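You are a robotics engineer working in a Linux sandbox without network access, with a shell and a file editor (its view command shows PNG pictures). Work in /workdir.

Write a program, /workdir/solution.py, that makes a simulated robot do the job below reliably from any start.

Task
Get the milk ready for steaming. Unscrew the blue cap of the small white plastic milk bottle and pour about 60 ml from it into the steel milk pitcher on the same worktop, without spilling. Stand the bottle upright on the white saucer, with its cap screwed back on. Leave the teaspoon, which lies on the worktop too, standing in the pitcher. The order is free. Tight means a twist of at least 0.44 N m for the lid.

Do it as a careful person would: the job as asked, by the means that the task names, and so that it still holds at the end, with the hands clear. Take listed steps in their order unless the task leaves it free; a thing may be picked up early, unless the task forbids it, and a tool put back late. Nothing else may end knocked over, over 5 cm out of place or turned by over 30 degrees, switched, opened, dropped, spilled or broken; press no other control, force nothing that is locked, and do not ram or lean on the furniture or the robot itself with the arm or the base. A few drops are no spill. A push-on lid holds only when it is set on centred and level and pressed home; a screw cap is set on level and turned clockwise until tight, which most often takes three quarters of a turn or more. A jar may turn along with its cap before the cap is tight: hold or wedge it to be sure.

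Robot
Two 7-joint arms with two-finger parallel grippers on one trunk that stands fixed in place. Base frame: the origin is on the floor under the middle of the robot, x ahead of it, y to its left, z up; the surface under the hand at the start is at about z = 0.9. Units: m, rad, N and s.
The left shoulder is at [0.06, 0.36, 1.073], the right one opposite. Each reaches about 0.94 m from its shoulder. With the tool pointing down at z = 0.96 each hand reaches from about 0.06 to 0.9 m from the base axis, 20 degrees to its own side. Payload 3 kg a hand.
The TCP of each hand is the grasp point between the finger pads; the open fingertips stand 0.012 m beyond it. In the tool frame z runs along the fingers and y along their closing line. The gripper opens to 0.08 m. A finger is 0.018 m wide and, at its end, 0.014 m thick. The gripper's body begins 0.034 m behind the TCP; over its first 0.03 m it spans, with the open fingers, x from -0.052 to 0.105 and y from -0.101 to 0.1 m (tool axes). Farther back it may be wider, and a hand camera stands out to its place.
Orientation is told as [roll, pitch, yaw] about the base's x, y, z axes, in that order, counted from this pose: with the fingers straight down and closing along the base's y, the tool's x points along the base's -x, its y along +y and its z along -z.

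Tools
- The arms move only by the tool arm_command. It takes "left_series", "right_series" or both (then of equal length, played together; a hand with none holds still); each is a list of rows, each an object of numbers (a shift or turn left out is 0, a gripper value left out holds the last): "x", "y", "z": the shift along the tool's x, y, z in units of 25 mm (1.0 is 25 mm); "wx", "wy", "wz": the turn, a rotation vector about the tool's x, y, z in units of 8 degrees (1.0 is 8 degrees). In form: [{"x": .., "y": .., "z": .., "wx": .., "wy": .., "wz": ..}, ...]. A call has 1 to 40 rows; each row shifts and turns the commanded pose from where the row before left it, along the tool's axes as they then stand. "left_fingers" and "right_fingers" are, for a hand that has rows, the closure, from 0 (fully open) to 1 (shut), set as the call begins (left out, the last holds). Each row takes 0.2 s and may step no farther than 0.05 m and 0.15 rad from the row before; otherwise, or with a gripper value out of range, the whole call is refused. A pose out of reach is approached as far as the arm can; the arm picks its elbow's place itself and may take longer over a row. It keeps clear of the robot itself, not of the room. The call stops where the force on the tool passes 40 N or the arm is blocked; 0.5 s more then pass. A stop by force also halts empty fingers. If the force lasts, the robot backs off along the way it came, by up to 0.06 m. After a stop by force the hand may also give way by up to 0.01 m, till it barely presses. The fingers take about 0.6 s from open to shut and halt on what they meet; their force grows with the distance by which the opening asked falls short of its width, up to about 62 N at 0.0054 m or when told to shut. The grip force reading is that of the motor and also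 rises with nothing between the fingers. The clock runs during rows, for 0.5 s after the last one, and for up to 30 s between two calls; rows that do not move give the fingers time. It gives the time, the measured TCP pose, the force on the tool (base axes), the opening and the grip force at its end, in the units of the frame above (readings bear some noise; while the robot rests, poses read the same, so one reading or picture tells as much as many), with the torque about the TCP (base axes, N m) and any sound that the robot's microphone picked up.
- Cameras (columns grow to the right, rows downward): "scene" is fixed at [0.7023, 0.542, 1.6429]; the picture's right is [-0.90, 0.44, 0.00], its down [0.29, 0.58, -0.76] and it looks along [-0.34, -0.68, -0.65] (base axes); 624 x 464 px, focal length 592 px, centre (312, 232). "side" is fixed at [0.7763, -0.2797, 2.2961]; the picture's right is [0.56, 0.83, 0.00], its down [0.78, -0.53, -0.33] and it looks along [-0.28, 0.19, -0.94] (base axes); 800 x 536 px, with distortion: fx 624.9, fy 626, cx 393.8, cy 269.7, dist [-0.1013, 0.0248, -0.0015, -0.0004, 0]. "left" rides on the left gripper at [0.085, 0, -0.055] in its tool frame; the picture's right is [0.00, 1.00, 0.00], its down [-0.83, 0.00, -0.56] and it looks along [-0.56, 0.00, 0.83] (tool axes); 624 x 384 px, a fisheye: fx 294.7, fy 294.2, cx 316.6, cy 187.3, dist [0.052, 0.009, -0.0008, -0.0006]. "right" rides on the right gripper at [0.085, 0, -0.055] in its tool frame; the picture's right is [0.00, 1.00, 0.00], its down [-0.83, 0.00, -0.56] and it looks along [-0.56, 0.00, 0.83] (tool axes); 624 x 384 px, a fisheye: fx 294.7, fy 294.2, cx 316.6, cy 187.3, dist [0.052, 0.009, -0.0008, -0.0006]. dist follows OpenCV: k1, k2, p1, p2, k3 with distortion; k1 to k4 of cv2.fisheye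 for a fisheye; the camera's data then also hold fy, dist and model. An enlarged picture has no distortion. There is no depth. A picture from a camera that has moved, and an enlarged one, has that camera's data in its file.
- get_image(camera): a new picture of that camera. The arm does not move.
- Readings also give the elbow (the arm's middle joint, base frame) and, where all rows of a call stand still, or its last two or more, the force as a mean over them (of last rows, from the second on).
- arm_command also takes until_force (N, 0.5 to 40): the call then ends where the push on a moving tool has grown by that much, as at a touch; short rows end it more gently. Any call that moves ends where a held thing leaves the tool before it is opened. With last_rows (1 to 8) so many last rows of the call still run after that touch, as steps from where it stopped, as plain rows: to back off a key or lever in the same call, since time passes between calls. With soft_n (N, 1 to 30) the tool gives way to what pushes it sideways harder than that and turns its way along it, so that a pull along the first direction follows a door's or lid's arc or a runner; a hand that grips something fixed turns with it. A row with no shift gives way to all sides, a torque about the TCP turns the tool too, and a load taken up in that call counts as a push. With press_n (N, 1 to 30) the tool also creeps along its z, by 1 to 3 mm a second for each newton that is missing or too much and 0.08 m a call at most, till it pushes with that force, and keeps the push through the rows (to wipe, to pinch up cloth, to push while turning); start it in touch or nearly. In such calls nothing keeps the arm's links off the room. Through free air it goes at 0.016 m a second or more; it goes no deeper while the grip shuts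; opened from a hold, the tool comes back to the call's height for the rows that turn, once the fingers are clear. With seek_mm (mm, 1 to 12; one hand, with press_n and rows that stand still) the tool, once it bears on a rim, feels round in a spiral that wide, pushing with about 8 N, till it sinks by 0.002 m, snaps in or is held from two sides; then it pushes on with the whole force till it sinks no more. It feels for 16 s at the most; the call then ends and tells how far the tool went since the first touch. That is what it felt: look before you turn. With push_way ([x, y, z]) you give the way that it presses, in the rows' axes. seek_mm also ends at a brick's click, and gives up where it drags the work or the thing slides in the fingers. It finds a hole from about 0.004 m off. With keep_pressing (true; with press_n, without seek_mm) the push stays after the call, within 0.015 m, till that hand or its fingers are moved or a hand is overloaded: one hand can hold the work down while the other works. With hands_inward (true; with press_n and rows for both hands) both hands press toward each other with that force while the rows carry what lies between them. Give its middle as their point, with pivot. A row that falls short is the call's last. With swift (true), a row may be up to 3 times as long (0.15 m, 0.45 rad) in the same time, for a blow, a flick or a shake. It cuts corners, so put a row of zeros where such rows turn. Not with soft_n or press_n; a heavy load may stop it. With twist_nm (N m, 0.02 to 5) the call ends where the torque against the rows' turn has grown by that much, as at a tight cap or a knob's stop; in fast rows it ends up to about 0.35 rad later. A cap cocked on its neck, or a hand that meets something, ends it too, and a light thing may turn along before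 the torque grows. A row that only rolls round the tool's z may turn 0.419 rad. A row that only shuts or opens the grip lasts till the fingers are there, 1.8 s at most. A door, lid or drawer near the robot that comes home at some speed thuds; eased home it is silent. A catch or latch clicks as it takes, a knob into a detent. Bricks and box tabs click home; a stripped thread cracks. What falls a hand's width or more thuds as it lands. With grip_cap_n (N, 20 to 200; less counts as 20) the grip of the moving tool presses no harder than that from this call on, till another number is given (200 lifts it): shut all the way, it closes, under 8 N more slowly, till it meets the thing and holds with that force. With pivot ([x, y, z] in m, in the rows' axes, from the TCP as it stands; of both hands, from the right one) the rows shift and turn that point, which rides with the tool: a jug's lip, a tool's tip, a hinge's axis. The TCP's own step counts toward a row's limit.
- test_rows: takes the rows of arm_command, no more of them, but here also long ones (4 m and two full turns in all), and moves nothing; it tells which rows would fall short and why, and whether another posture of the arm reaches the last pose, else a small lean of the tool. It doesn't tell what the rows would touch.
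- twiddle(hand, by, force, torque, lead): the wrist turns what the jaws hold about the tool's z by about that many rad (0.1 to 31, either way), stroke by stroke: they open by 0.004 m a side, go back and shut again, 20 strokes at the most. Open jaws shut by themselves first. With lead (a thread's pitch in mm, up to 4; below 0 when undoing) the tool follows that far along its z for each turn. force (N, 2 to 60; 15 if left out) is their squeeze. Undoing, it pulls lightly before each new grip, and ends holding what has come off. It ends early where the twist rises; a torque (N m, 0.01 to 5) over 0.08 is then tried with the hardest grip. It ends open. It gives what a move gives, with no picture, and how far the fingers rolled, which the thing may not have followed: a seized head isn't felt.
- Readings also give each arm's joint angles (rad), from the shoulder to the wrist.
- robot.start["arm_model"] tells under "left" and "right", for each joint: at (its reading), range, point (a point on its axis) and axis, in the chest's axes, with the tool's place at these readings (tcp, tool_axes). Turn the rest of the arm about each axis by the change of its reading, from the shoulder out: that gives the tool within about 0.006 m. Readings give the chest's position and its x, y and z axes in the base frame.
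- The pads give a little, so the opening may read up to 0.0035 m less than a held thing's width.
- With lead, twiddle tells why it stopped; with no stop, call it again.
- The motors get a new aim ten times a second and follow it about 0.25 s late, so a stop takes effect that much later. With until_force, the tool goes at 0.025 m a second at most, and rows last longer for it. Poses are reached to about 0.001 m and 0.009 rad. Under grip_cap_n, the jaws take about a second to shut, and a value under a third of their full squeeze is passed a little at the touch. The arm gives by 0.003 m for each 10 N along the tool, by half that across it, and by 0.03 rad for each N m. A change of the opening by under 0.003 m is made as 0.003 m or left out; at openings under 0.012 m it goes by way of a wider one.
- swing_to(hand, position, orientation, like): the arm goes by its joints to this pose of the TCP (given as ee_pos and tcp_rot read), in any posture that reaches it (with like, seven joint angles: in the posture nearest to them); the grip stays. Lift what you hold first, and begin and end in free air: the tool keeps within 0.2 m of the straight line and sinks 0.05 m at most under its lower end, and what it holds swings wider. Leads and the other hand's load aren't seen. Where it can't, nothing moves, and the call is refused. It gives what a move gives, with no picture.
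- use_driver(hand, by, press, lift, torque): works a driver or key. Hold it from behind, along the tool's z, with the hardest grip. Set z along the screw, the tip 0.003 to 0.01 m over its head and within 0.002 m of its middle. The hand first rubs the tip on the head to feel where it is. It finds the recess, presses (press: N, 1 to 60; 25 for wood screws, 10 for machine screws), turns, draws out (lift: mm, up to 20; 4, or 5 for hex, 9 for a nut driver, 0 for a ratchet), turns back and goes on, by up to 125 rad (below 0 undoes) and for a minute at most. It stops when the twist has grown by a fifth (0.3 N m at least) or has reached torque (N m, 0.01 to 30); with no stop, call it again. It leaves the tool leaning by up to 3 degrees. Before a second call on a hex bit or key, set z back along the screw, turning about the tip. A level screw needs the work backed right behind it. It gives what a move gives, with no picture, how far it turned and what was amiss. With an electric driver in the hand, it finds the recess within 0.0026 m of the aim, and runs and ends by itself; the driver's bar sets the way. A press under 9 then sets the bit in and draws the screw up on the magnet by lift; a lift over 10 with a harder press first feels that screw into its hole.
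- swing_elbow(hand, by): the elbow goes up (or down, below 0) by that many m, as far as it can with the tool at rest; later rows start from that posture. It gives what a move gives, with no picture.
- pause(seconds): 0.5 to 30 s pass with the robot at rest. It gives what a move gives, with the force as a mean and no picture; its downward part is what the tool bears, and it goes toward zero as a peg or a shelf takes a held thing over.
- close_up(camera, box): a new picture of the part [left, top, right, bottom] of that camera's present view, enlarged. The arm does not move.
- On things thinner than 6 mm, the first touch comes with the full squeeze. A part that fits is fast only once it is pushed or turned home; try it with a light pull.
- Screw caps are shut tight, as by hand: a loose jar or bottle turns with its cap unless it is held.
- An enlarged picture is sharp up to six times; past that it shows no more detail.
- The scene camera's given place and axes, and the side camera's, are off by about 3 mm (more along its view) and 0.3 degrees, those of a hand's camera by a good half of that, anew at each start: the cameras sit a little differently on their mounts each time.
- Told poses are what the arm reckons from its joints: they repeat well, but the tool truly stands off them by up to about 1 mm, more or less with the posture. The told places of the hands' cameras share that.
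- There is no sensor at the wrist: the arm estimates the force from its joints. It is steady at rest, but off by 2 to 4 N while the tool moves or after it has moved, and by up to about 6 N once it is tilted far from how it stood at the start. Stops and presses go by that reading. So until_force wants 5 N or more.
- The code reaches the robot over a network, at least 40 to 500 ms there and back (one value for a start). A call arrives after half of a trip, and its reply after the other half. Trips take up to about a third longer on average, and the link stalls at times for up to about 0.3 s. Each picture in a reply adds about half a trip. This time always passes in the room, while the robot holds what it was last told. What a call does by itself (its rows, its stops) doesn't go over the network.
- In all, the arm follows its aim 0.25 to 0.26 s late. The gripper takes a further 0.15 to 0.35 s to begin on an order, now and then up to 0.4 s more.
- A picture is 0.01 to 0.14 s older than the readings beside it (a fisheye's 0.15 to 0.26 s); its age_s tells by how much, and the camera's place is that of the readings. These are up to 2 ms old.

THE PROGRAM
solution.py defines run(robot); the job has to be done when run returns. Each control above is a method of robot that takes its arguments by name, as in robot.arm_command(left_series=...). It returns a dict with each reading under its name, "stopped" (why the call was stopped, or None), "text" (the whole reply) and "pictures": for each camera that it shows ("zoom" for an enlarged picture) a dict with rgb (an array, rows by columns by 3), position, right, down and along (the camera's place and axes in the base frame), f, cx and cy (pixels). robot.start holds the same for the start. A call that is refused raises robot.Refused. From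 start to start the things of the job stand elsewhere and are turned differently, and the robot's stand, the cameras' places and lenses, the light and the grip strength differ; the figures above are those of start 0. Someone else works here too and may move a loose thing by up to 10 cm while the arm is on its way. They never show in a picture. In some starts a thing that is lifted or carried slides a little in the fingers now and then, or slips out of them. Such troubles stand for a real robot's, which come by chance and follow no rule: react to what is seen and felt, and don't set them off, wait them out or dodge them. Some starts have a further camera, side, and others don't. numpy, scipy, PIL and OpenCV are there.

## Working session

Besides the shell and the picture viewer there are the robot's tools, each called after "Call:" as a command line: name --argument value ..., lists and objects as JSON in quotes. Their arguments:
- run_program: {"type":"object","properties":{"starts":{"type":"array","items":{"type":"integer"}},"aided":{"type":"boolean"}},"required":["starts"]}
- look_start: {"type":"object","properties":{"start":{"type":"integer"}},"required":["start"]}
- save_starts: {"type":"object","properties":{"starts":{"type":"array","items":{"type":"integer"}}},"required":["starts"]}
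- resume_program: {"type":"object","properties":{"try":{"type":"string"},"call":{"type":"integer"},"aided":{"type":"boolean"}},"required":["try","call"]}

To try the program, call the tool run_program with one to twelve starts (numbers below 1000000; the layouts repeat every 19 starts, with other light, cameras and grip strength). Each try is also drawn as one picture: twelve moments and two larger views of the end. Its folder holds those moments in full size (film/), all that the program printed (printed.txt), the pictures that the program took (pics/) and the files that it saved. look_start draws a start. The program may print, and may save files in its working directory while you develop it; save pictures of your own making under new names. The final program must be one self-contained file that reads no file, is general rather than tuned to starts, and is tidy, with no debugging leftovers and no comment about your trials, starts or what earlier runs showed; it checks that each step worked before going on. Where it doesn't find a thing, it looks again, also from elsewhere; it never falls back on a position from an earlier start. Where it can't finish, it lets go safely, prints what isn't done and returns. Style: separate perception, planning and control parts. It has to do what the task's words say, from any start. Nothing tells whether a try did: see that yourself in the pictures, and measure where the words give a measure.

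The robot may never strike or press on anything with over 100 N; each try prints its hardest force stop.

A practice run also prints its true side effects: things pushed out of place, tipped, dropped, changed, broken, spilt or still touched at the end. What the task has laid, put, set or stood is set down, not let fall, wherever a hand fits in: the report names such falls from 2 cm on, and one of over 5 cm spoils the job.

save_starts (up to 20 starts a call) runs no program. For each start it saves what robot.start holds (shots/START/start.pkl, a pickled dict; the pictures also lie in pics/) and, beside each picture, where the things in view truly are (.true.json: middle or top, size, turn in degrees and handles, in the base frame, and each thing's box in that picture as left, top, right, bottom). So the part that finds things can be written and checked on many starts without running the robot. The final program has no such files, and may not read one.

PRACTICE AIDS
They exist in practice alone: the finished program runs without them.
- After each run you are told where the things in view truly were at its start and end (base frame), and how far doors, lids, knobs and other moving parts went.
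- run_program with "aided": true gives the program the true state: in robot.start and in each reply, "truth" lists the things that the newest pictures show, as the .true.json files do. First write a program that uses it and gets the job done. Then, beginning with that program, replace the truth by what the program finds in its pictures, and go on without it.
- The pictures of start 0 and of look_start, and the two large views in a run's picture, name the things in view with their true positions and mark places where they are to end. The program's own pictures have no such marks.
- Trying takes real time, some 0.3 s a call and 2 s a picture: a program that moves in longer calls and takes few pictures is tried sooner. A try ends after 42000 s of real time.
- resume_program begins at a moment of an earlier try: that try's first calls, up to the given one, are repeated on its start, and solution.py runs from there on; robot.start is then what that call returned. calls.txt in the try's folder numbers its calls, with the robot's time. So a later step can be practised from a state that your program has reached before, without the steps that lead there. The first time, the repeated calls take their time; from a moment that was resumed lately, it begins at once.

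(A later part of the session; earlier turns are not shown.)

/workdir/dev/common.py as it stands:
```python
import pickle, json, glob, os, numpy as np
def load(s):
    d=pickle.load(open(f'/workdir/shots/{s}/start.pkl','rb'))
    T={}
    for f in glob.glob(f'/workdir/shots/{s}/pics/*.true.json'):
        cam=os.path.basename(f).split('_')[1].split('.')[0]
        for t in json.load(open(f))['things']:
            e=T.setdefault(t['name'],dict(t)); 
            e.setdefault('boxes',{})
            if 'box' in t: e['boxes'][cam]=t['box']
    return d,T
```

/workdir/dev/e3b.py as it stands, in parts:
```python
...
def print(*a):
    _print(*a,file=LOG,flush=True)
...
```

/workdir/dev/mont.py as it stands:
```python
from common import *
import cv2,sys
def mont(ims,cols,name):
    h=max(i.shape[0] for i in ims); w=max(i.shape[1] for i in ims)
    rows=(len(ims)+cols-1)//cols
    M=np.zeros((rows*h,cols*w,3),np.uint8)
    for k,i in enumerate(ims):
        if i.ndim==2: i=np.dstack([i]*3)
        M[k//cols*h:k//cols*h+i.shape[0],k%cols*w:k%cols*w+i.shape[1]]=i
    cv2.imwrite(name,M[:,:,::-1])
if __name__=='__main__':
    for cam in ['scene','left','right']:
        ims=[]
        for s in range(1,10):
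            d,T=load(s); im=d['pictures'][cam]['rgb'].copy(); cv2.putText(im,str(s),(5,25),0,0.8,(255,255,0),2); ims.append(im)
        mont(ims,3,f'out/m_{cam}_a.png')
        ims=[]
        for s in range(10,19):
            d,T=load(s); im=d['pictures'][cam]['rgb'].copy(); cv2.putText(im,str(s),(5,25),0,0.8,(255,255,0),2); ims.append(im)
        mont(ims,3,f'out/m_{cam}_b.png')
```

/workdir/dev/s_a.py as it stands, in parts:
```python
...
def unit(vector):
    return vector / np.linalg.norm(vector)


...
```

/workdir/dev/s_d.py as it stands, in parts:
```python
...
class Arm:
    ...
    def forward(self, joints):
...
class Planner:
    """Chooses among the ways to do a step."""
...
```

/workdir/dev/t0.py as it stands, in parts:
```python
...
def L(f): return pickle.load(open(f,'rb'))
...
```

```bash
cd /workdir/dev; cat s_e.py s_f.py wrap.py
```

```text
# ======================================================================================== control

class Trouble(Exception):
    """A step didn't work."""


class Body:
    """Moves the robot's arms, fingers and cameras, and keeps its latest readings."""

    def __init__(self, robot):
        self.robot, self.readings = robot, robot.start
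        self.heading = dict.fromkeys(HANDS, 0.0)
        self.trim = dict.fromkeys(HANDS, np.zeros(6))
        self.load = dict.fromkeys(HANDS, NO_LOAD)

    def call(self, control, **arguments):
        reply = getattr(self.robot, control)(**arguments)
        if 'left_ee_pos' in reply:
            self.readings = reply
        return reply

    def pose(self, hand):
        axes = Rotation.from_euler('xyz', self.readings[hand + '_tcp_rot']).as_matrix() @ DOWN
        return pose_of(self.readings[hand + '_ee_pos'], axes, self.heading[hand])

    def state(self):
        return {hand: (self.pose(hand), np.array(self.readings[hand + '_joint angles'])) for hand in HANDS}

    def gap(self, hand):
        return self.readings[hand + '_finger_gap']

    def balls(self, hand):
        return balls_at(self.pose(hand), np.vstack([HAND_BALLS, finger_balls(self.gap(hand)), self.load[hand]]))

    def rows(self, hand, poses):
        rows = []
        for first, second in zip([self.pose(hand)] + poses, poses):
            axes = axes_of(first)
            shift = (second - first)[:3] @ axes / 0.025
            swing = Rotation.from_matrix(axes.T @ axes_of(second)).as_rotvec() / np.radians(8)
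            rows.append(dict(zip(('x', 'y', 'z', 'wx', 'wy', 'wz'), map(float, [*shift, *swing]))))
        return rows

    def can_follow(self, hand, poses):
        """Whether the robot itself finds that the hand can go through these poses."""
        path = densely([self.pose(hand)] + poses, 0.3, 0.7)[1:]
        try:
            reply = self.call('test_rows', **{hand + '_series': self.rows(hand, path)})
        except self.robot.Refused:
            return False
        return 'would fall short' not in reply['text']

    def play(self, paths, **options):
        """Takes the hands through equally long lists of poses, a row each; tells why they stopped."""
        count = len(next(iter(paths.values())))
        for first in range(0, count, 40):
            parts = {hand: path[first:first + 40] for hand, path in paths.items()}
            reply = self.call('arm_command', **options,
                              **{hand + '_series': self.rows(hand, part) for hand, part in parts.items()})
            self.heading.update({hand: part[-1][3] for hand, part in parts.items()})
            if reply['stopped']:
                return reply['stopped']
        return None

    def eased(self, hand, poses, pace, count=None):
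        """Poses for the rows that lead through these, gently starting and stopping at each."""
        path = []
        for first, second in zip([self.pose(hand)] + poses, poses):
            rows = count or steps_between(first, second, 0.031 * pace, 0.093 * pace) + 1
            path += [first + (second - first) * (1 - np.cos(np.pi * k / rows)) / 2 for k in range(1, rows + 1)]
        return path

    def move(self, hand, *poses, pace=1.0):
        stopped = self.play({hand: self.eased(hand, list(poses), pace) + [poses[-1]]})
        miss = self.pose(hand) - poses[-1]
        if stopped or np.linalg.norm(miss[:3]) > 0.006 or np.linalg.norm(miss[3:]) > 0.06:
            raise Trouble(f'the {hand} hand did not get where it was sent ({stopped or "it fell short"})')

    def move_both(self, goals):
        count = max(len(self.eased(hand, [goal], 1.0)) for hand, goal in goals.items())
        stopped = self.play({hand: self.eased(hand, [goal], 1.0, count) + [goal] for hand, goal in goals.items()})
        if stopped:
            raise Trouble(f'the hands were stopped ({stopped})')

    def touch(self, hand, goal, force=6.0):
        """Moves slowly toward a pose until the hand meets something; tells whether it did."""
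        start = self.pose(hand)
        path = list(np.linspace(start, goal, steps_between(start, goal, 0.002, 0.05) + 1)[1:])
        return bool(self.play({hand: path}, until_force=force))

    def fingers(self, hand, gap, force=200, rows=5):
        self.call('arm_command', **{hand + '_series': [{'x': 0}] * rows, hand + '_fingers': 1 - gap / 0.08},
                  grip_cap_n=force)
        return self.gap(hand)

    def grip(self, hand, force):
        return self.fingers(hand, 0, force, 9)

    def seen(self, picture, hand):
        view = View(picture, hand, self.trim[hand])
        own = np.vstack([HAND_BALLS[:7], finger_balls(self.gap(hand)), self.load[hand]])
        other = HANDS[hand == 'left']
        return view.hide(np.vstack([balls_at(self.pose(hand), own), self.balls(other)]))

    def look(self, hand):
        return self.seen(self.call('get_image', camera=hand)['pictures'][hand], hand)

    def zoom(self, wide, point, radius):
        """An enlarged picture of what lies around a point in a hand's wide view; None if out of sight."""
        middle, half = wide.project(point), radius / wide.pixel_size(point)
        size = np.array(wide.grey.shape[::-1])
        if ((middle < 0.3 * half) | (middle > size - 0.3 * half)).any():
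            return None
        return self.zoom_box(wide.camera, np.r_[np.maximum(middle - half, 0), np.minimum(middle + half, size)])

    def zoom_box(self, hand, box):
        return self.seen(self.call('close_up', camera=hand, box=[int(edge) for edge in box])['pictures']['zoom'], hand)


# ============================================================================================ job

AREA = (0.28, -0.45), (1.02, 0.36)
LOOK_RADIUS = {'bottle': 0.05, 'pitcher': 0.07, 'saucer': 0.085, 'spoon': 0.095}
GOOD_FIT = {'bottle': 0.45, 'pitcher': 0.42, 'saucer': 0.4, 'spoon': 0.38}
WAITING = pose_at([0.52, -0.24, 1.19], np.pi / 2, np.pi / 2)
TARGET_ML = 60


class Job:
    def __init__(self, robot):
        self.body, self.planner = Body(robot), Planner(robot.start)
        self.places = {}

    # ---- looking

    def survey(self, names):
        """Looks over the whole worktop with both hands."""
        body, wides, zooms = self.body, [], []
        body.move_both({hand: pose_at([body.pose(hand)[0], SURVEY[0][hand][1], 1.31]) for hand in HANDS})
        for stop in SURVEY:
            body.move_both(stop)
            for hand in HANDS:
                wides.append(body.look(hand))
                if not stop[hand][3]:
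                    zooms.append(body.zoom_box(hand, (160, 0, 472, 300)))
        body.trim = calibrate(wides)
        for view in wides + zooms:
            view.mount(body.trim[view.camera])
        for name in names:
            guesses = search(name, wides + zooms, *AREA)
            fits = [sorted((refine(name, view, guess) for view in wides + zooms), key=lambda fit: -fit[1])
                    for guess in guesses]
            self.places[name] = max(fits, key=lambda found: found[0][1] + found[1][1])[0][0]
        self.planner.room = Room(self.places, *map_worktop(wides, self.places.values()))

    def spot(self, name, hand):
        """Finds a thing near its last place in a hand's present view; tells how far it is from there."""
        wide, last = self.body.look(hand), self.places[name]
        for guesses in (lambda: [last], lambda: search(name, [wide], last - 0.14, last + 0.14, 3)):
            for guess in guesses():
                close = self.body.zoom(wide, guess[:3] + OUTLINES[name][0][0][0, 2] * Z, LOOK_RADIUS[name])
                place, fit = refine(name, close, guess) if close else (None, 0)
                if fit > GOOD_FIT[name]:
                    self.places[name] = place
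                    return apart(place, last) + 0.06 * abs(wrap(place[3] - last[3]))
        return None

    def find(self, name, hand, height):
        """Looks for a thing from one side after another."""
        for attempt in range(6):
            self.go(self.choose(self.planner.viewpoints(hand, name, height + 0.08 * (attempt // 3),
                                                        self.body.load[hand], attempt)))
            if self.spot(name, hand) is not None:
                return
        raise Trouble(f'the {name} is not to be seen')

    # ---- getting about

    def choose(self, options, avoid=NO_LOAD, needed=True):
        for option in self.planner.rank(options, self.body.state(), avoid)[:12]:
            if self.body.can_follow(option.hand, option.route + option.poses[1:]):
                return option
        if needed:
            raise Trouble('no clear way was found')
        return None

    def go(self, option, pace=1.0):
        self.body.move(option.hand, *option.route, pace=pace)

    def park(self, hand):
        start = self.body.pose(hand)
        if np.abs(start - PARK[hand]).max() > 0.02:
            self.body.move(hand, *self.planner.arms[hand].route(start, PARK[hand], 1.25))

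    def approach(self, name, hand, options, height):
        """Takes a hand to the start of the best option, and makes sure from there where the thing is."""
        for _ in range(5):
            option, before = self.choose(options()), self.places[name]
            self.go(option)
            change = self.spot(name, option.hand)
            if change is None:
                self.find(name, option.hand, height)
            elif change < 0.012:
                after = self.places[name]
                swing = wrap(after[3] - before[3]) * (name == 'spoon')
                option.poses = [np.r_[after[:3] + turn(Z, swing) @ (pose[:3] - before[:3]), pose[3] + swing, pose[4:]]
                                for pose in option.poses]
                return option
        raise Trouble(f'the {name} does not stay in place')

    # ---- the bottle

    def lift_bottle(self, hand, *onward):
        """Takes the bottle by its cap, such that the hand also reaches the places that follow."""
        body, planner = self.body, self.planner
        self.park(HANDS[hand == 'left'])
        for _ in range(4):
            body.fingers(hand, 0.08, rows=1)
            pitch = planner.cap_pitch(hand, self.places['bottle'], *onward) or 0
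            option = self.approach('bottle', hand, lambda: planner.cap_grasps(hand, pitch), 1.2)
            body.move(hand, option.poses[1], pace=0.7)
            if body.touch(hand, option.poses[2], 8.0):
                body.move(hand, option.poses[0])
                continue
            if abs(body.grip(hand, 45) - 0.041) < 0.004:
                self.hang_bottle(hand, self.places['bottle'][:3])
                body.move(hand, shifted(body.pose(hand), 0.03 * Z), pace=0.4)
                if body.gap(hand) > 0.03:
                    return
            body.load[hand] = NO_LOAD
            body.fingers(hand, 0.08)
            body.move(hand, option.poses[0])
        raise Trouble('the bottle could not be lifted')

    def hang_bottle(self, hand, foot):
        pose = self.body.pose(hand)
        self.foot_in_hand = to_tool(pose, foot) * [1, 0, 1]
        up = Z @ axes_of(pose)
        self.body.load[hand] = bottle_balls(self.foot_in_hand + BOTTLE_HEIGHT * up, up)

    def set_bottle_down(self, hand, option):
        body = self.body
        body.move(hand, option.poses[1], shifted(option.poses[2], 0.008 * Z), pace=0.5)
        if not body.touch(hand, shifted(option.poses[2], -0.008 * Z), 7.0):
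            raise Trouble('the bottle met nothing to stand on')
        self.places['bottle'] = np.r_[to_base(body.pose(hand), self.foot_in_hand)[:2], option.spot[2], 0]
        body.fingers(hand, 0.08)
        body.load[hand] = NO_LOAD
        body.move(hand, shifted(body.pose(hand), 0.035 * Z), shifted(option.poses[0], 0.045 * Z), pace=0.7)

    def bottle_settings(self, hand, spots):
        start = self.body.pose(hand)
        for option in self.planner.bottle_settings(hand, self.foot_in_hand, -start[5], spots):
            option.height = self.planner.carrying_height(start, option.spot)
            yield option

    def pass_bottle_on(self, hand, goal):
        """Stands the bottle where the other hand can take it to the goal."""
        planner = self.planner
        spots = [(spot, 8 * apart(spot, goal)) for spot in planner.room.free_spots(0.07, ['bottle'])
                 if all(planner.cap_pitch(each, spot) == 0 for each in HANDS)]
        option = self.choose(self.bottle_settings(hand, sorted(spots, key=lambda entry: entry[1])[:12]))
        self.go(option, 0.7)
        self.set_bottle_down(hand, option)

    def open_bottle(self):
        body, planner = self.body, self.planner
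        if planner.cap_pitch('left', self.places['bottle']) != 0:
            self.lift_bottle('right')
            self.pass_bottle_on('right', STATION)
        self.lift_bottle('left')
        lip = to_base(STATION, LIP_IN_HAND)
        over = pose_at(lip + (CAP_GRASP - BOTTLE_HEIGHT) * Z)
        body.move('left', *planner.arms['left'].route(body.pose('left'), over, over[2]), pace=0.7)
        body.look('left')
        body.move('right', shifted(STATION, [0, -0.16, 0.05]), shifted(STATION, -0.09 * Y))
        body.look('right')
        body.move('right', STATION, pace=0.5)
        if abs(body.grip('right', 35) - 0.068) > 0.005:
            raise Trouble('the right hand did not get hold of the bottle')
        body.look('right')
        reply = body.call('twiddle', hand='left', by=-12.0, force=40, torque=2.0, lead=-3)
        if 'come off' not in reply['text']:
            raise Trouble('the cap did not come off')
        body.load['left'] = np.array([[0, 0, 0.003, 0.024]])
        body.load['right'] = bottle_balls(LIP_IN_HAND, -X)
        self.cap_off = body.pose('left')
        body.look('left')
        body.move('left', shifted(self.cap_off, 0.03 * Z), pace=0.3)
        self.view_mouth()

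    def view_mouth(self):
        body = self.body
        lip = to_base(STATION, LIP_IN_HAND)
        body.move('left', pose_at(lip + [0.02, 0, 0.09]))
        load, body.load['right'] = body.load['right'], NO_LOAD
        wide = body.look('left')
        body.zoom(wide, lip, 0.04)
        body.zoom(wide, body.pose('left')[:3], 0.035)
        body.look('right')
        body.load['right'] = load

    def close_bottle(self):
        body = self.body
        body.move('right', *self.planner.arms['right'].route(body.pose('right'), STATION, STATION[2]), pace=0.5)
        body.move('left', pose_at(to_base(STATION, LIP_IN_HAND) + [0.02, 0, 0.14]))
        self.view_mouth()
        body.move('left', shifted(self.cap_off, 0.03 * Z), shifted(self.cap_off, 0.008 * Z), pace=0.6)
        body.look('left')
        body.touch('left', shifted(self.cap_off, -0.012 * Z), 6.0)
        body.look('left')
        body.call('twiddle', hand='left', by=14.0, force=30, torque=0.65, lead=3)
        body.look('left')
        end = body.pose('left')
        body.move('left', pose_at(end[:3]))
        if abs(body.grip('left', 45) - 0.041) > 0.004:
            raise Trouble('the left hand did not get hold of the cap')
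        self.hang_bottle('left', body.pose('left')[:3] - CAP_GRASP * Z)
        body.fingers('right', 0.08)
        body.load['right'] = NO_LOAD
        body.move('right', shifted(STATION, -0.09 * Y), pace=0.6)
        body.look('right')
        body.move('right', shifted(STATION, [0, -0.16, 0.05]), PARK['right'])

    def stand_bottle(self):
        hand = 'left'
        if self.planner.cap_pitch(hand, self.places['saucer']) != 0:
            self.pass_bottle_on(hand, self.places['saucer'])
            hand = 'right'
            self.lift_bottle(hand, self.places['saucer'])
        option = self.approach('saucer', hand, lambda: self.bottle_settings(
            hand, [(self.places['saucer'][:3] + 0.008 * Z, 0)]), 1.2)
        self.set_bottle_down(hand, option)
        self.spot('bottle', hand)

    # ---- pouring

    def pour(self):
        body, planner = self.body, self.planner
        body.move('right', WAITING, pace=0.5)
        self.find('pitcher', 'left', 1.33)
        pour = self.choose(planner.pours(LIP_IN_HAND))
        self.go(pour, 0.5)
        body.move('right', pour.poses[1], pace=0.4)
        pour.load = body.load['right']
        lookout = self.choose(planner.lookouts(pour.heading), pour.balls(pour.poses[1:]))
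        standby = body.pose('left')
        self.go(lookout)
        self.spot('pitcher', 'left')
        self.fill(pour.heading)
        body.move('left', *planner.arms['left'].route(body.pose('left'), standby, 1.26))
        body.move('right', pour.poses[0], pace=0.4)

    def fill(self, heading):
        pass

    # ---- the spoon

    def lift_spoon(self, hands, for_standing):
        body, planner = self.body, self.planner
        option = self.approach('spoon', hands[0], lambda: planner.spoon_grasps(hands, for_standing), 1.15)
        hand = option.hand
        body.fingers(hand, option.gap)
        body.move(hand, option.poses[1], shifted(option.poses[2], 0.006 * Z), pace=0.7)
        if body.touch(hand, shifted(option.poses[2], -0.005 * Z), 5.0):
            body.move(hand, shifted(body.pose(hand), 0.0007 * Z))
        body.look(hand)
        gap = body.grip(hand, 60)
        pose, spoon = body.pose(hand), self.places['spoon']
        way = level(spoon[3] + option.skew)
        pinch = at_height(spoon[:3] + option.along * level(spoon[3]), TABLE + spoon_height(option.along))
        self.pinch_in_hand = to_tool(pose, pinch) * [1, 0, 1]
        self.tip_in_hand = self.pinch_in_hand + ((0.07 - option.along) * way + (0.0105 - spoon_height(option.along)) * Z) @ axes_of(pose)
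        body.move(hand, shifted(pose, 0.02 * Z), pace=0.4)
        body.look(hand)
        return option if gap > 0.002 and body.gap(hand) > 0.002 else None

    def stand_spoon(self):
        body, planner = self.body, self.planner
        self.park('right')
        hand = 'left'
        if not self.choose(planner.spoon_grasps([hand], True), needed=False):
            self.relay_spoon()
        grasp = self.lift_spoon([hand], True)
        if not grasp:
            raise Trouble('the spoon could not be lifted')
        body.move(hand, grasp.poses[0], pace=0.7)
        way = unit(self.tip_in_hand - self.pinch_in_hand)
        option = self.choose(planner.spoon_standings(hand, self.tip_in_hand, way))
        self.go(option, 0.7)
        body.look(hand)
        body.move(hand, option.poses[1], pace=0.5)
        body.touch(hand, shifted(option.poses[2], 0.006 * option.way), 5.0)
        body.look(hand)
        body.fingers(hand, 0.014)
        body.look(hand)
        pose = body.pose(hand)
        body.move(hand, shifted(pose, -0.04 * axes_of(pose)[:, 2]), shifted(pose, 0.12 * Z - 0.04 * axes_of(pose)[:, 2]), pace=0.5)
        body.fingers(hand, 0.08, rows=1)
        self.go(self.choose(planner.viewpoints(hand, 'pitcher', 1.2, NO_LOAD, 0)))
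        self.spot('pitcher', hand)

    def relay_spoon(self):
        """Lays the spoon where the hand has room to take it by the end."""
        body, planner = self.body, self.planner
        grasp = self.lift_spoon(['left'], False)
        if not grasp:
            raise Trouble('the spoon could not be lifted')
        body.move('left', grasp.poses[0], pace=0.7)
        old, options = self.places['spoon'], []
        for spot in planner.room.free_spots(0.1, ['spoon']):
            for swing in np.radians([180, 120, 240]):
                new = np.r_[spot, planner.facing('left', spot) + swing]
                yaw = new[3] - old[3] - grasp.skew
                poses = [np.r_[new[:3] + turn(Z, new[3] - old[3]) @ (pose[:3] - old[:3]), pose[3] + yaw, pose[4:]] for pose in grasp.poses[1:]]
                room = planner.room.clearance(np.r_[spot, 0][None], ['spoon'])
                options.append(Option('left', [shifted(poses[1], 0.12 * Z), *poses], 10 * max(0, 0.16 - room) + 5 * apart(spot, [0.55, 0]) + abs(swing - np.pi), gap=grasp.gap, ignore=['spoon'], place=new))
        option = self.choose(options)
        self.go(option, 0.7)
        body.move('left', option.poses[1], shifted(option.poses[2], 0.006 * Z), pace=0.6)
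        body.touch('left', shifted(option.poses[2], -0.005 * Z), 5.0)
        body.fingers('left', 0.022)
        body.move('left', option.poses[0], pace=0.7)
        self.places['spoon'] = option.place


def run(robot):
    job = Job(robot)
    try:
        job.survey(OUTLINES)
        job.open_bottle()
        job.pour()
        job.close_bottle()
        job.stand_bottle()
        job.stand_spoon()
    except Trouble as trouble:
        print('Not done:', trouble)


# ---------------------------------------------------------------- dev only
import pickle, traceback, time, sys
np.set_printoptions(precision=4, suppress=True, linewidth=220)
LOG = open('log.txt', 'w')
def log(*a): print(*a, file=LOG, flush=True)
TRUTH = {}
class Proxy:
    def __init__(s, r): s.r = r; s.start = r.start; s.Refused = r.Refused; s.n = 0; s.last = r.start; s.shown = {}; s.note(r.start)
    def note(s, o):
        for t in o.get('truth') or []:
            TRUTH[t['name']] = t
            if t['name'] in ('milk bottle', 'lid', 'teaspoon', 'milk pitcher', 'saucer'):
                k = (t['centre'], t['yaw'], t['tilt'])
                if s.shown.get(t['name']) != k: s.shown[t['name']] = k; log('      T', t['name'], *k)
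    def __getattr__(s, name):
        def f(**kw):
            s.n += 1
            fr = [x.name for x in traceback.extract_stack() if x.name in vars(Job)]
            short = {k: (len(v) if k.endswith('series') else np.round(v, 3).tolist() if isinstance(v, float) else v) for k, v in kw.items()}
            try: o = getattr(s.r, name)(**kw)
            except Exception as e: log(s.n, name, short, 'REFUSED', e); raise
            if name == 'test_rows':
                if 'short' in o['text']: log(s.n, 'test', o['text'][:200])
                return o
            if 'left_ee_pos' in o: s.last = o
            l = s.last
            hs = [h for h in HANDS if h + '_series' in kw or kw.get('hand') == h]
            log(s.n, f"t={l['clock']:.1f}", '/'.join(fr[-2:]), name, str(short).replace("'", '').replace('_series', ''), *[f"| {h[0]} {l[h+'_ee_pos']} {l[h+'_tcp_rot']} F{l[h+'_contact_force']} g{l[h+'_finger_gap']} {l[h+'_gripper_force']}" for h in hs], '| STOP ' + str(o['stopped']) if o.get('stopped') else '')
            if name == 'twiddle' or o.get('stopped') or 'sound' in o['text']: log('   ', {k: v for k, v in o.items() if k not in ('text', 'pictures', 'truth', 'clock', 'stopped') and not any(w in k for w in ('chest', 'joint', 'elbow', 'left_', 'right_'))}, [l[h + '_ft_torque'] for h in hs])
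            s.note(o)
            return o
        return f
_seen = Body.seen
def seen(self, picture, hand):
    v = _seen(self, picture, hand); v.n = self.robot.n
    pickle.dump(dict(pic=picture, hand=hand, trim=self.trim[hand], free=np.packbits(v.free), pose={h: self.pose(h) for h in HANDS}, gap={h: self.gap(h) for h in HANDS}, truth={k: t for k, t in TRUTH.items() if k in ('milk bottle', 'lid', 'teaspoon', 'milk pitcher', 'saucer')}, clock=self.readings['clock'], where=[x.name for x in traceback.extract_stack() if x.name in vars(Job)], places=dict(JOB[0].places)), open(f'v{v.n:03d}.pkl', 'wb'))
    return v
Body.seen = seen
JOB = []
_init = Job.__init__
def init(self, robot): _init(self, robot); JOB.append(self)
Job.__init__ = init
_refine = refine
def refine(name, view, place):
    p, f = _refine(name, view, place)
    if JOB[0].planner.room: log('   refine', name, p, round(f, 2))
    return p, f
_choose = Job.choose
def choose(self, *a, **k):
    t = time.time(); o = _choose(self, *a, **k)
    log('   choose', o and (o.hand, o.poses[-1], round(o.cost, 2)), round(time.time() - t, 1), 's'); return o
Job.choose = choose
_survey = Job.survey
def survey(self, *a):
    _survey(self, *a); log('   survey', self.places, {h: t * 1e3 for h, t in self.body.trim.items()})
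    r = self.planner.room; pickle.dump(dict(places=dict(r.places), bare=r.bare, open=r.open_space, trim=self.body.trim, start={k: v for k, v in self.body.robot.start.items() if k != 'pictures'}), open('room.pkl', 'wb'))
Job.survey = survey
_run = run
def run(robot):
    try: _run(Proxy(robot))
    except Exception: log(traceback.format_exc()); print(traceback.format_exc()[-300:])
```

```bash
cd /workdir/dev; cat t0.py t7.py t8.py; ls ../runs | head -50; ls ../runs/006_* | head -30; grep -h "joint\|q\[" ../runs/006_*0*/log.txt | head -5
```

```text
import pickle,time,sys,glob
for f in 'abcdef': exec(open(f'/workdir/dev/s_{f}.py').read())
from mont import mont
np.set_printoptions(precision=2,suppress=True,linewidth=200)
def L(f): return pickle.load(open(f,'rb'))
SS=[1,2,4,6,7,8,11,16,17,18]
def pic(s,n): return L(f'/workdir/runs/006_start{s}/{n}.pkl')[0]
def truth(s): return L(f'/workdir/runs/006_start{s}/sp2.pkl')[2]
def trims(s): return L('/workdir/dev/out/trims.pkl')[s]
def view(s,n):
    h='right' if 'right' in n else 'left'
    return View(pic(s,n),h,trims(s)[h])
def paxis(t):
    a=np.radians(t['yaw']); return np.r_[np.array(t['centre'][:2])+0.0165*np.array([np.cos(a),np.sin(a)]),0.997],a
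def draw(im,v,P,col=(255,0,0),closed=False):
    uv=v.project(P); cv2.polylines(im,[np.round(uv*16).astype(np.int32)],closed,col,1,cv2.LINE_AA,4)
def tplace(s,name):
    T=truth(s)
    if name=='pitcher': P,a=paxis(T['milk pitcher']); return np.r_[P[:2],.9,a]
    t=T[dict(bottle='lid',saucer='saucer',spoon='teaspoon')[name]]; return np.r_[t['centre'][:2],.9,np.radians(t['yaw'])]
from t0 import *
from common import load
# offline planner check on all layouts, with clutter maps from run 006 where there is one
for s in SS:
    st=L(f'/workdir/runs/006_start{s}/start.pkl'); pl=Planner(st)
    places={n:tplace(s,n) for n in OUTLINES}
    V=[view(s,f's{k}{h}') for k in range(3) for h in HANDS]
    pl.room=Room(places,*map_worktop(V,places.values()))
    def stt(**kw):
        out={}
        for h in HANDS:
            p0=pose_at(st[h+'_ee_pos']); q=np.array(st[h+'_joint angles']); g=kw.get(h,PARK[h])
            for p in densely([p0,g]): q=pl.arms[h].inverse(p,q)[0]
            out[h]=(g,q)
        return out
    def show(tag,opts,state,f=lambda o:'',**k):
        t=time.time(); R=pl.rank(opts,state,**k); print(f'  {tag} n={len(R)} {time.time()-t:.1f}s',*([R[0].poses[-1],round(R[0].cost,2),f(R[0])] if R else [])); return R
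    print(s,len(pl.room.free_spots(.07,['bottle'])),len(pl.room.free_spots(.1,['spoon'])),[pl.cap_pitch(h,places['saucer']) for h in HANDS])
    show('cap',pl.cap_grasps('left',0),stt())
    P=show('pour',pl.pours(LIP_IN_HAND),stt(right=WAITING),lambda o:np.degrees(o.heading-pl.facing('right',places['pitcher'])))[0]
    P.load=bottle_balls(LIP_IN_HAND,-X)
    show('look',pl.lookouts(P.heading),stt(),avoid=P.balls(P.poses[1:]))
    places['bottle']=places['saucer']+[0,0,.008,0]
    R=show('spoon',pl.spoon_grasps(['left'],True),stt(),lambda o:o.skew); show('spoonR',pl.spoon_grasps(['right'],True),stt(),lambda o:o.skew)
    if not R: show('relay',pl.spoon_grasps(['left'],False),stt(),lambda o:(o.skew,o.along))
    b=np.array([np.cos(.68),0,np.sin(.68)])
    show('stand',pl.spoon_standings('left',np.array([-.006,0,.009])+b*.102,b),stt())
from t0 import *
s=7
st=L(f'/workdir/runs/006_start{s}/start.pkl'); pl=Planner(st)
places={n:tplace(s,n) for n in OUTLINES}
V=[view(s,f's{k}{h}') for k in range(3) for h in HANDS]
pl.room=Room(places,*map_worktop(V,places.values()))
arm=pl.arms['right']; q=np.array(st['right_joint angles'])
for p in densely([pose_at(st['right_ee_pos']),WAITING]): q=arm.inverse(p,q)[0]
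print(q)
for o in pl.pours(LIP_IN_HAND):
    print(np.degrees(o.heading).round(),round(o.cost,1),np.array([arm.stretch(p) for p in o.poses]),np.array([pl.room.clearance(o.balls([p]),o.ignore) for p in o.poses])*1e3,np.array([p[2] for p in o.poses]))
    qq=q
    for p in densely([WAITING]+o.poses):
        r=arm.inverse(p,qq)
        if r is None: print('   fail',p,qq); break
        qq=r[0]
002_start0
003_start12
003_start13
004_start0
005_start0
006_start1
006_start11
006_start16
006_start17
006_start18
006_start2
006_start4
006_start6
006_start7
006_start8
../runs/006_start1:
calls.txt
cap0.pkl
cap1.pkl
cap2.pkl
film
film.png
log.txt
pics
pit0.pkl
pit1.pkl
pit2.pkl
printed.txt
s0left.pkl
s0right.pkl
s1left.pkl
s1right.pkl
s2left.pkl
s2right.pkl
solution.py
sp0.pkl
sp1.pkl
sp2.pkl
start.pkl
wcap0.pkl
wcap1.pkl
wcap2.pkl
wpit0.pkl
wpit1.pkl
wpit2.pklgrep: ../runs/006_*0*/log.txt: No such file or directory
```

```bash
cd /workdir/runs; cut -c1-260 006_start6/log.txt | head -40; echo; cut -c1-260 005_start0/log.txt 2>/dev/null | head -30; ls 004_start0 005_start0 | head -60
```

```text
go left [0.4  0.13 1.27] [0.2 0.1 0.3] [0.393, -0.241, 0.091, 1.787, 0.188, 1.902, 0.511] None
go right [ 0.4  -0.2   1.27] [-0.2  0.   0.4] [0.171, -0.335, 0.154, 1.869, 0.162, 1.932, 0.342] None
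go left [0.55 0.1  1.22] [ 0.3  0.6 -0.3] [0.37, 0.094, 0.091, 1.541, 0.073, 1.665, 0.459] None
go right [ 0.55 -0.23  1.22] [ 0.3  0.2 -0.7] [0.124, -0.052, 0.113, 1.719, 0.051, 1.648, 0.234] None
go left [0.7  0.13 1.18] [-0.6  0.2  0.7] [0.316, 0.414, 0.042, 1.22, -0.023, 1.504, 0.36] None
go right [ 0.7  -0.2   1.18] [ 0.1 -0.8  0.9] [0.15, 0.332, 0.119, 1.344, -0.042, 1.464, 0.267] None
go left [0.5  0.1  1.22] [ 0.6 -0.1  0.6] [0.396, -0.159, 0.126, 1.866, 0.021, 1.435, 0.522] None
go right [ 0.4  -0.38  1.3 ] [-0.3  1.3 -0.7] [0.019, -0.628, -0.047, 2.073, -0.026, 1.696, -0.023] None
go left [ 0.41  -0.214  1.17 ] [-1.6  0.7 -0.2] [0.714, 0.398, 0.408, 1.306, -0.154, 1.471, 0.08] None
go left [ 0.315 -0.213  1.17 ] [-0.3  0.6 -0.3] [0.796, 0.223, 0.405, 1.545, -0.089, 1.391, 0.682] None
go left [ 0.399 -0.138  1.17 ] [ 0.4 -0.4  0.2] [0.606, 0.14, 0.394, 1.649, -0.049, 1.365, -0.412] None
go left [ 0.399 -0.139  1.17 ] [-0.3 -0.3 -0.2] [0.67, 0.138, 0.328, 1.648, -0.047, 1.367, 1.0] None
go left [0.662 0.175 1.17 ] [ 0.1  0.7 -0.2] [0.264, 0.216, 0.037, 1.532, -0.005, 1.391, 0.003] None
go left [0.59  0.113 1.17 ] [-0.3  0.1  0.1] [0.365, 0.066, 0.073, 1.733, -0.007, 1.337, 0.641] None
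go left [0.604 0.19  1.17 ] [ 0.2 -0.7  0.4] [0.276, 0.024, 0.03, 1.78, -0.002, 1.34, -0.396] None
go left [0.604 0.189 1.17 ] [-0.1  0.2 -0.5] [0.278, 0.019, 0.026, 1.792, 0.003, 1.326, 0.304] None
go left [0.496 0.018 1.12 ] [-0.1 -0.3 -0.3] [0.454, -0.014, 0.213, 1.957, -0.002, 1.201, 0.003] None
go left [ 0.407 -0.014  1.12 ] [0.1 0.4 0.4] [0.503, -0.155, 0.302, 2.112, 0.052, 1.178, 0.618] None
go left [0.459 0.085 1.12 ] [ 0.3 -0.1 -0.2] [0.555, -0.222, 0.044, 2.189, 0.012, 1.178, -0.468] None
go left [0.459 0.085 1.17 ] [0.1 0.4 1.1] [0.443, -0.248, 0.143, 2.082, 0.035, 1.3, 0.569] None

move left [0.551  0.0061 1.2601] err [-0.7 -0.4  0.9] [0. 0. 0.] q [0.464, 0.169, 0.185, 1.368, -0.033, 1.595, 1.688] F [0.1, 0.5, -2.0] T [-0.08, 0.08, -0.09] t 61.7
  truth milk bottle {'centre': [0.55, 0.006, 1.145], 'size': [0.072, 0.072, 0.153], 'yaw': -160.0, 'tilt': 0, 'foot_top_z': [1.068, 1.222]}
  truth lid {'centre': [0.55, 0.004, 1.256], 'size': [0.042, 0.042, 0.016], 'yaw': -99.0, 'tilt': 1, 'foot_top_z': [1.248, 1.265]}
 t 61.7 stopped None {'left_ee_pos': [0.5503, 0.0057, 1.261], 'left_tcp_rot': [-0.011, -0.002, 1.042], 'left_contact_force': [0.1, 0.5, -2.0], 'left_ft_torque': [-0.08, 0.08, -0.09], 'left_finger_gap': 0.0406, 'left_gripper_force': 35.8, 'right_ee_pos': [0.549
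move left [0.591  0.0061 1.3201] err [ 0.1  0.9 -0.2] [ 0.1 -0.2  0.2] q [0.447, 0.482, 0.262, 0.745, -0.131, 1.925, 0.639] F [-0.1, 0.8, -2.0] T [-0.19, 0.16, -0.13] t 64.4
[0.3374 0.0293 1.2013] [[ 0.1688  0.9848 -0.0406]
 [ 0.9575 -0.1736 -0.2302]
 [-0.2337 -0.     -0.9723]]
move left [0.45 0.15 1.35] err [ 1.7 -0.4  0.2] [-0.1  0.4 -0.2] q [0.265, -0.265, 0.178, 1.628, 0.052, 1.78, 0.445] F [-0.5, 0.5, -1.7] T [-0.15, 0.06, 0.09] t 68.2
move left [0.3374 0.0293 1.2013] err [-0.1 -0.5  0. ] [-0.1  0.   0.1] q [0.691, -0.497, 0.084, 2.272, 0.25, 1.239, -1.04] F [-0.2, -0.5, -1.0] T [-0.06, 0.13, 0.06] t 71.6
move right [ 0.3786 -0.1205  1.0738] err [-0.5  0.1  0.4] [ 0.  -0.1  0.1] q [1.107, -0.374, -0.913, 2.585, 1.018, 1.347, -2.285] F [3.0, 0.2, -0.7] T [-0.12, 0.19, 0.14] t 77.0
move right [ 0.3659 -0.0933  1.0238] err [ 0.4 -0.2  0.4] [-0.2 -0.1 -0.2] q [1.075, -0.375, -0.682, 2.653, 0.892, 1.016, -2.155] F [1.5, 0.2, -1.4] T [-0.1, 0.13, -0.11] t 79.0
40 0.07743077434259746
move right [ 0.3681 -0.0979  1.0181] err [-0.3  0.6 -0.6] [ 0.   0.1 -0.1] q [1.054, -0.377, -0.642, 2.658, 0.827, 0.969, -2.107] F [1.3, 1.7, -0.3] T [-0.09, 0.13, 0.07] t 81.1
44 0.07065731421592386
move right [ 0.3696 -0.1013  1.0168] err [ 0.2 -0.6 -0. ] [ 0.   0.1 -0.2] q [1.026, -0.389, -0.602, 2.662, 0.756, 0.942, -2.047] F [1.3, 1.4, -1.2] T [-0.21, 0.21, -0.29] t 82.7
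48 0.06414167561183201
move right [ 0.371  -0.1042  1.016 ] err [0.3 0.  0.6] [-0.1 -0.3  0.4] q [1.004, -0.398, -0.559, 2.663, 0.682, 0.913, -1.99] F [2.6, 0.2, -1.0] T [-0.26, 0.17, -0.01] t 84.5
52 0.05795490459966493
move right [ 0.3722 -0.1068  1.0158] err [-0.3 -0.1 -0.4] [ 0.1  0.1 -0.2] q [0.979, -0.405, -0.518, 2.669, 0.623, 0.888, -1.925] F [2.7, -0.4, -0.6] T [-0.03, 0.18, -0.02] t 86.3
56 0.05324650413470821
move right [ 0.3733 -0.109   1.0173] err [-0.3  0.3  0. ] [0.1 0.2 0.2] q [0.953, -0.41, -0.475, 2.663, 0.545, 0.881, -1.859] F [2.3, 0.2, -0.1] T [-0.15, 0.18, -0.2] t 88.0
60 0.048192889833338415
move right [ 0.3741 -0.1109  1.0185] err [ 0.2 -0.3  0.2] [-0.  -0.4  0.1] q [0.925, -0.421, -0.426, 2.667, 0.466, 0.862, -1.789] F [1.4, 0.0, -0.7] T [0.04, 0.2, -0.25] t 89.6
64 0.043089420903618864
move right [ 0.3748 -0.1123  1.0199] err [ 0.3 -0.   0.4] [-0.1  0.1 -0.4] q [0.899, -0.421, -0.38, 2.66, 0.398, 0.866, -1.714] F [1.7, 0.0, -0.7] T [-0.05, 0.21, -0.12] t 91.2
  truth milk bottle {'centre': [0.368, -0.097, 1.021], 'size': [0.072, 0.072, 0.153], 'yaw': -146.0, 'tilt': 64, 'foot_top_z': [0.946, 1.096]}
  truth milk pitcher {'centre': [0.346, -0.008, 0.948], 'size': [0.118, 0.083, 0.097], 'yaw': -156.0, 'tilt': 0, 'foot_top_z': [0.9, 0.997]}
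004_start0:
above.pkl
at.pkl
calls.txt
film
film.png
held.pkl
in.pkl
lift.pkl
log.txt
pics
pre.pkl
printed.txt
solution.py
tw.pkl

005_start0:
calls.txt
film
film.png
lev0.pkl
lev40.pkl
lev44.pkl
lev48.pkl
lev52.pkl
lev56.pkl
lev60.pkl
lev64.pkl
log.txt
m0.pkl
mouth.pkl
off.pkl
pics
printed.txt
solution.py
```

```bash
cd /workdir/dev; cat > t9.py <<'EOF'
from t0 import *
import re
st=L('/workdir/runs/006_start6/start.pkl'); pl=Planner(st)
print(pl.arms['left'].at,pl.arms['left'].low,pl.arms['left'].high); print(pl.arms['right'].at,pl.arms['right'].low,pl.arms['right'].high)
D=[]
for f in glob.glob('/workdir/runs/00[456]_*/log.txt'):
    for l in open(f):
        m=re.match(r'(go|move) (left|right) .*?\[(-?[\d.]+, -?[\d.]+, -?[\d.]+, -?[\d.]+, -?[\d.]+, -?[\d.]+, -?[\d.]+)\]',l)
        if m: D.append((m[2],np.array(eval(m[3]))))
print(len(D))
def null(arm,q):
    tcp,axes,points,sp=arm.forward(q); J=np.vstack([np.cross(sp,tcp-points).T,sp.T]); n=np.linalg.svd(J)[2][-1]; return n*np.sign(n[2]),points
for h,q in D[::6]+[d for d in D if d[0]=='right' and abs(d[1][6])>1]:
    n,P=null(pl.arms[h],q)
    # elbow swivel from the vertical plane
    S,E,W=P[0],P[3],P[5]; a=unit(W-S); e=E-S-((E-S)@a)*a; u=unit(Z-a[2]*a); print(h[0],q,n,'swivel',np.degrees(np.arctan2(np.cross(u,e)@a,u@e)).round())
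EOF
python3 t9.py
```

```text
[ 0.4  -0.24  0.13  1.91  0.03  1.47  0.52] [-2.86 -1.73 -2.86  0.1  -2.86 -0.58 -3.65] [2.86 1.73 2.86 3.04 2.86 3.12 2.08]
[ 0.08 -0.14  0.03  1.72  0.01  1.56  0.11] [-2.86 -1.73 -2.86  0.1  -2.86 -0.58 -3.65] [2.86 1.73 2.86 3.04 2.86 3.12 2.08]
222
l [ 0.33 -0.24  0.14  1.79  0.2   1.9   0.5 ] [-0.75 -0.02  0.63 -0.01  0.11  0.03 -0.14] swivel 3.0
l [ 0.34 -0.16  0.18  1.87  0.03  1.43  0.51] [-0.73 -0.02  0.67 -0.    0.11  0.   -0.09] swivel 2.0
l [ 0.55 -0.23  0.26  2.07  0.06  1.3  -0.05] [-0.73 -0.04  0.65 -0.    0.16  0.01 -0.13] swivel 4.0
l [ 0.3  -0.1   0.02  2.05  0.    1.19 -0.36] [-0.72 -0.    0.69  0.    0.07  0.   -0.05] swivel 0.0
l [ 0.29  0.42  0.07  1.22 -0.04  1.51  0.36] [-0.55  0.02  0.76 -0.   -0.31  0.01  0.16] swivel -2.0
l [ 0.6   0.33  0.5   1.42 -0.16  1.44 -0.35] [-0.58  0.11  0.74 -0.01 -0.26  0.03  0.15] swivel -10.0
l [ 0.36  0.09  0.07  1.83 -0.    1.22  0.  ] [-0.69  0.    0.72  0.   -0.07  0.    0.05] swivel -0.0
l [0.23 0.09 0.24 1.54 0.06 1.66 0.47] [-0.68  0.02  0.73  0.   -0.06 -0.    0.05] swivel -2.0
l [ 0.46  0.38  0.41  1.33 -0.15  1.45  0.09] [-0.56  0.09  0.75 -0.01 -0.3   0.03  0.16] swivel -10.0
l [ 0.15  0.06  0.15  1.75 -0.01  1.34 -0.39] [-0.7   0.01  0.72  0.   -0.04  0.    0.03] swivel -1.0
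l [ 0.23 -0.25  0.23  1.79  0.21  1.91  0.48] [-0.75 -0.04  0.63 -0.01  0.12  0.04 -0.14] swivel 5.0
l [ 0.26 -0.17  0.25  1.87  0.05  1.43  0.5 ] [-0.73 -0.03  0.66 -0.    0.12  0.01 -0.09] swivel 3.0
l [ 0.28 -0.41  0.1   2.24  0.04  1.31 -0.03] [-0.72 -0.03  0.61 -0.    0.25  0.01 -0.22] swivel 3.0
l [ 0.14  0.41  0.2   1.39 -0.08  1.35 -0.4 ] [-0.58  0.05  0.74 -0.   -0.3   0.02  0.17] swivel -5.0
l [ 0.2   0.42  0.2   1.21 -0.09  1.51  0.39] [-0.55  0.05  0.76 -0.   -0.32  0.02  0.16] swivel -5.0
l [ 0.44  0.26  0.52  1.51 -0.13  1.41 -0.37] [-0.62  0.09  0.74 -0.01 -0.21  0.02  0.13] swivel -8.0
l [ 0.18  0.84  0.11  0.67 -0.08  1.63  0.07] [-0.31  0.03  0.75 -0.01 -0.56  0.02  0.16] swivel -5.0
l [0.42 0.09 0.04 1.54 0.07 1.66 0.46] [-0.68  0.    0.73  0.   -0.06 -0.    0.05] swivel -0.0
l [ 0.67  0.47  0.3   1.18 -0.13  1.51  0.07] [-0.52  0.08  0.75 -0.01 -0.35  0.03  0.17] swivel -9.0
l [ 0.71 -0.38  0.02  2.21  0.01  1.3  -0.47] [-0.72 -0.01  0.62 -0.    0.24  0.   -0.21] swivel 1.0
l [ 0.33 -0.24  0.15  1.79  0.2   1.9   0.5 ] [-0.75 -0.03  0.63 -0.01  0.11  0.03 -0.14] swivel 3.0
l [ 0.34 -0.16  0.18  1.87  0.03  1.44  0.52] [-0.73 -0.02  0.67 -0.    0.11  0.   -0.09] swivel 2.0
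l [ 0.5  -0.25  0.23  2.09  0.06  1.3  -0.05] [-0.73 -0.04  0.65 -0.    0.17  0.01 -0.14] swivel 4.0
l [ 0.36 -0.26  0.    2.23  0.    1.17 -0.36] [-0.71 -0.    0.66  0.    0.18  0.   -0.15] swivel 0.0
l [ 0.29  0.42  0.08  1.21 -0.04  1.52  0.37] [-0.55  0.02  0.76 -0.   -0.31  0.01  0.16] swivel -2.0
l [ 0.59  0.35  0.5   1.39 -0.17  1.44 -0.35] [-0.57  0.11  0.74 -0.01 -0.28  0.03  0.16] swivel -11.0
l [ 0.53  0.16  0.38  1.75 -0.07  1.25  0.04] [-0.67  0.04  0.72 -0.   -0.13  0.01  0.09] swivel -4.0
l [ 0.46  0.09 -0.01  1.54  0.08  1.67  0.46] [-0.68 -0.    0.73  0.   -0.06 -0.    0.05] swivel 0.0
l [ 0.84  0.52  0.26  1.09 -0.13  1.55  0.12] [-0.49  0.07  0.76 -0.01 -0.38  0.03  0.18] swivel -8.0
l [ 0.53  0.13  0.17  1.66 -0.02  1.36 -0.43] [-0.68  0.01  0.73 -0.   -0.09  0.    0.06] swivel -1.0
r [-0.02 -0.53 -0.1   1.92 -0.05  1.75 -0.11] [-0.77  0.04  0.5   0.    0.26 -0.02 -0.29] swivel 6.0
r [ 1.12 -0.14 -1.04  2.27  1.52  1.43 -2.21] [-0.71  0.18  0.64 -0.    0.12  0.18 -0.01] swivel 8.0
r [ 0.12 -0.05  0.11  1.72  0.05  1.65  0.23] [-0.72 -0.    0.69 -0.    0.03  0.   -0.03] swivel -0.0
l [ 0.8   0.22  0.41  1.54 -0.09  1.39  0.68] [-0.64  0.06  0.74 -0.   -0.18  0.01  0.11] swivel -6.0
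l [0.28 0.02 0.03 1.79 0.   1.33 0.3 ] [-0.7   0.    0.71  0.   -0.01 -0.    0.01] swivel -0.0
l [ 0.45  0.48  0.26  0.74 -0.13  1.93  0.64] [-0.42  0.06  0.8  -0.01 -0.4   0.03  0.15] swivel -9.0
r [ 1.03 -0.39 -0.6   2.66  0.76  0.94 -2.05] [-0.64  0.18  0.62 -0.04  0.29  0.19 -0.21] swivel 13.0
r [ 1.12 -0.14 -1.04  2.27  1.52  1.43 -2.21] [-0.71  0.18  0.64 -0.    0.12  0.18 -0.01] swivel 8.0
r [ 1.15  0.05 -1.02  2.29  1.69  1.5  -2.31] [-0.69 -0.06  0.71 -0.   -0.04 -0.06 -0.01] swivel -3.0
r [ 1.28  0.14 -0.97  2.21  1.87  1.41 -2.3 ] [-0.67 -0.13  0.71 -0.01 -0.09 -0.14 -0.04] swivel -7.0
r [ 1.11 -0.37 -0.91  2.58  1.02  1.35 -2.29] [-0.63  0.31  0.57 -0.03  0.23  0.3  -0.16] swivel 18.0
r [ 1.07 -0.38 -0.68  2.65  0.89  1.02 -2.15] [-0.65  0.21  0.62 -0.04  0.25  0.23 -0.18] swivel 14.0
r [ 1.05 -0.38 -0.64  2.66  0.83  0.97 -2.11] [-0.65  0.19  0.62 -0.04  0.27  0.21 -0.19] swivel 14.0
r [ 1.03 -0.39 -0.6   2.66  0.76  0.94 -2.05] [-0.64  0.18  0.62 -0.04  0.29  0.19 -0.21] swivel 13.0
r [ 1.   -0.4  -0.56  2.66  0.68  0.91 -1.99] [-0.64  0.17  0.62 -0.04  0.3   0.18 -0.22] swivel 13.0
r [ 0.98 -0.41 -0.52  2.67  0.62  0.89 -1.93] [-0.63  0.15  0.62 -0.03  0.32  0.16 -0.24] swivel 12.0
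r [ 0.95 -0.41 -0.47  2.66  0.55  0.88 -1.86] [-0.63  0.14  0.62 -0.03  0.33  0.14 -0.25] swivel 11.0
r [ 0.93 -0.42 -0.43  2.67  0.47  0.86 -1.79] [-0.63  0.13  0.62 -0.03  0.34  0.12 -0.26] swivel 11.0
r [ 0.9  -0.42 -0.38  2.66  0.4   0.87 -1.71] [-0.63  0.11  0.63 -0.03  0.35  0.1  -0.26] swivel 10.0
```

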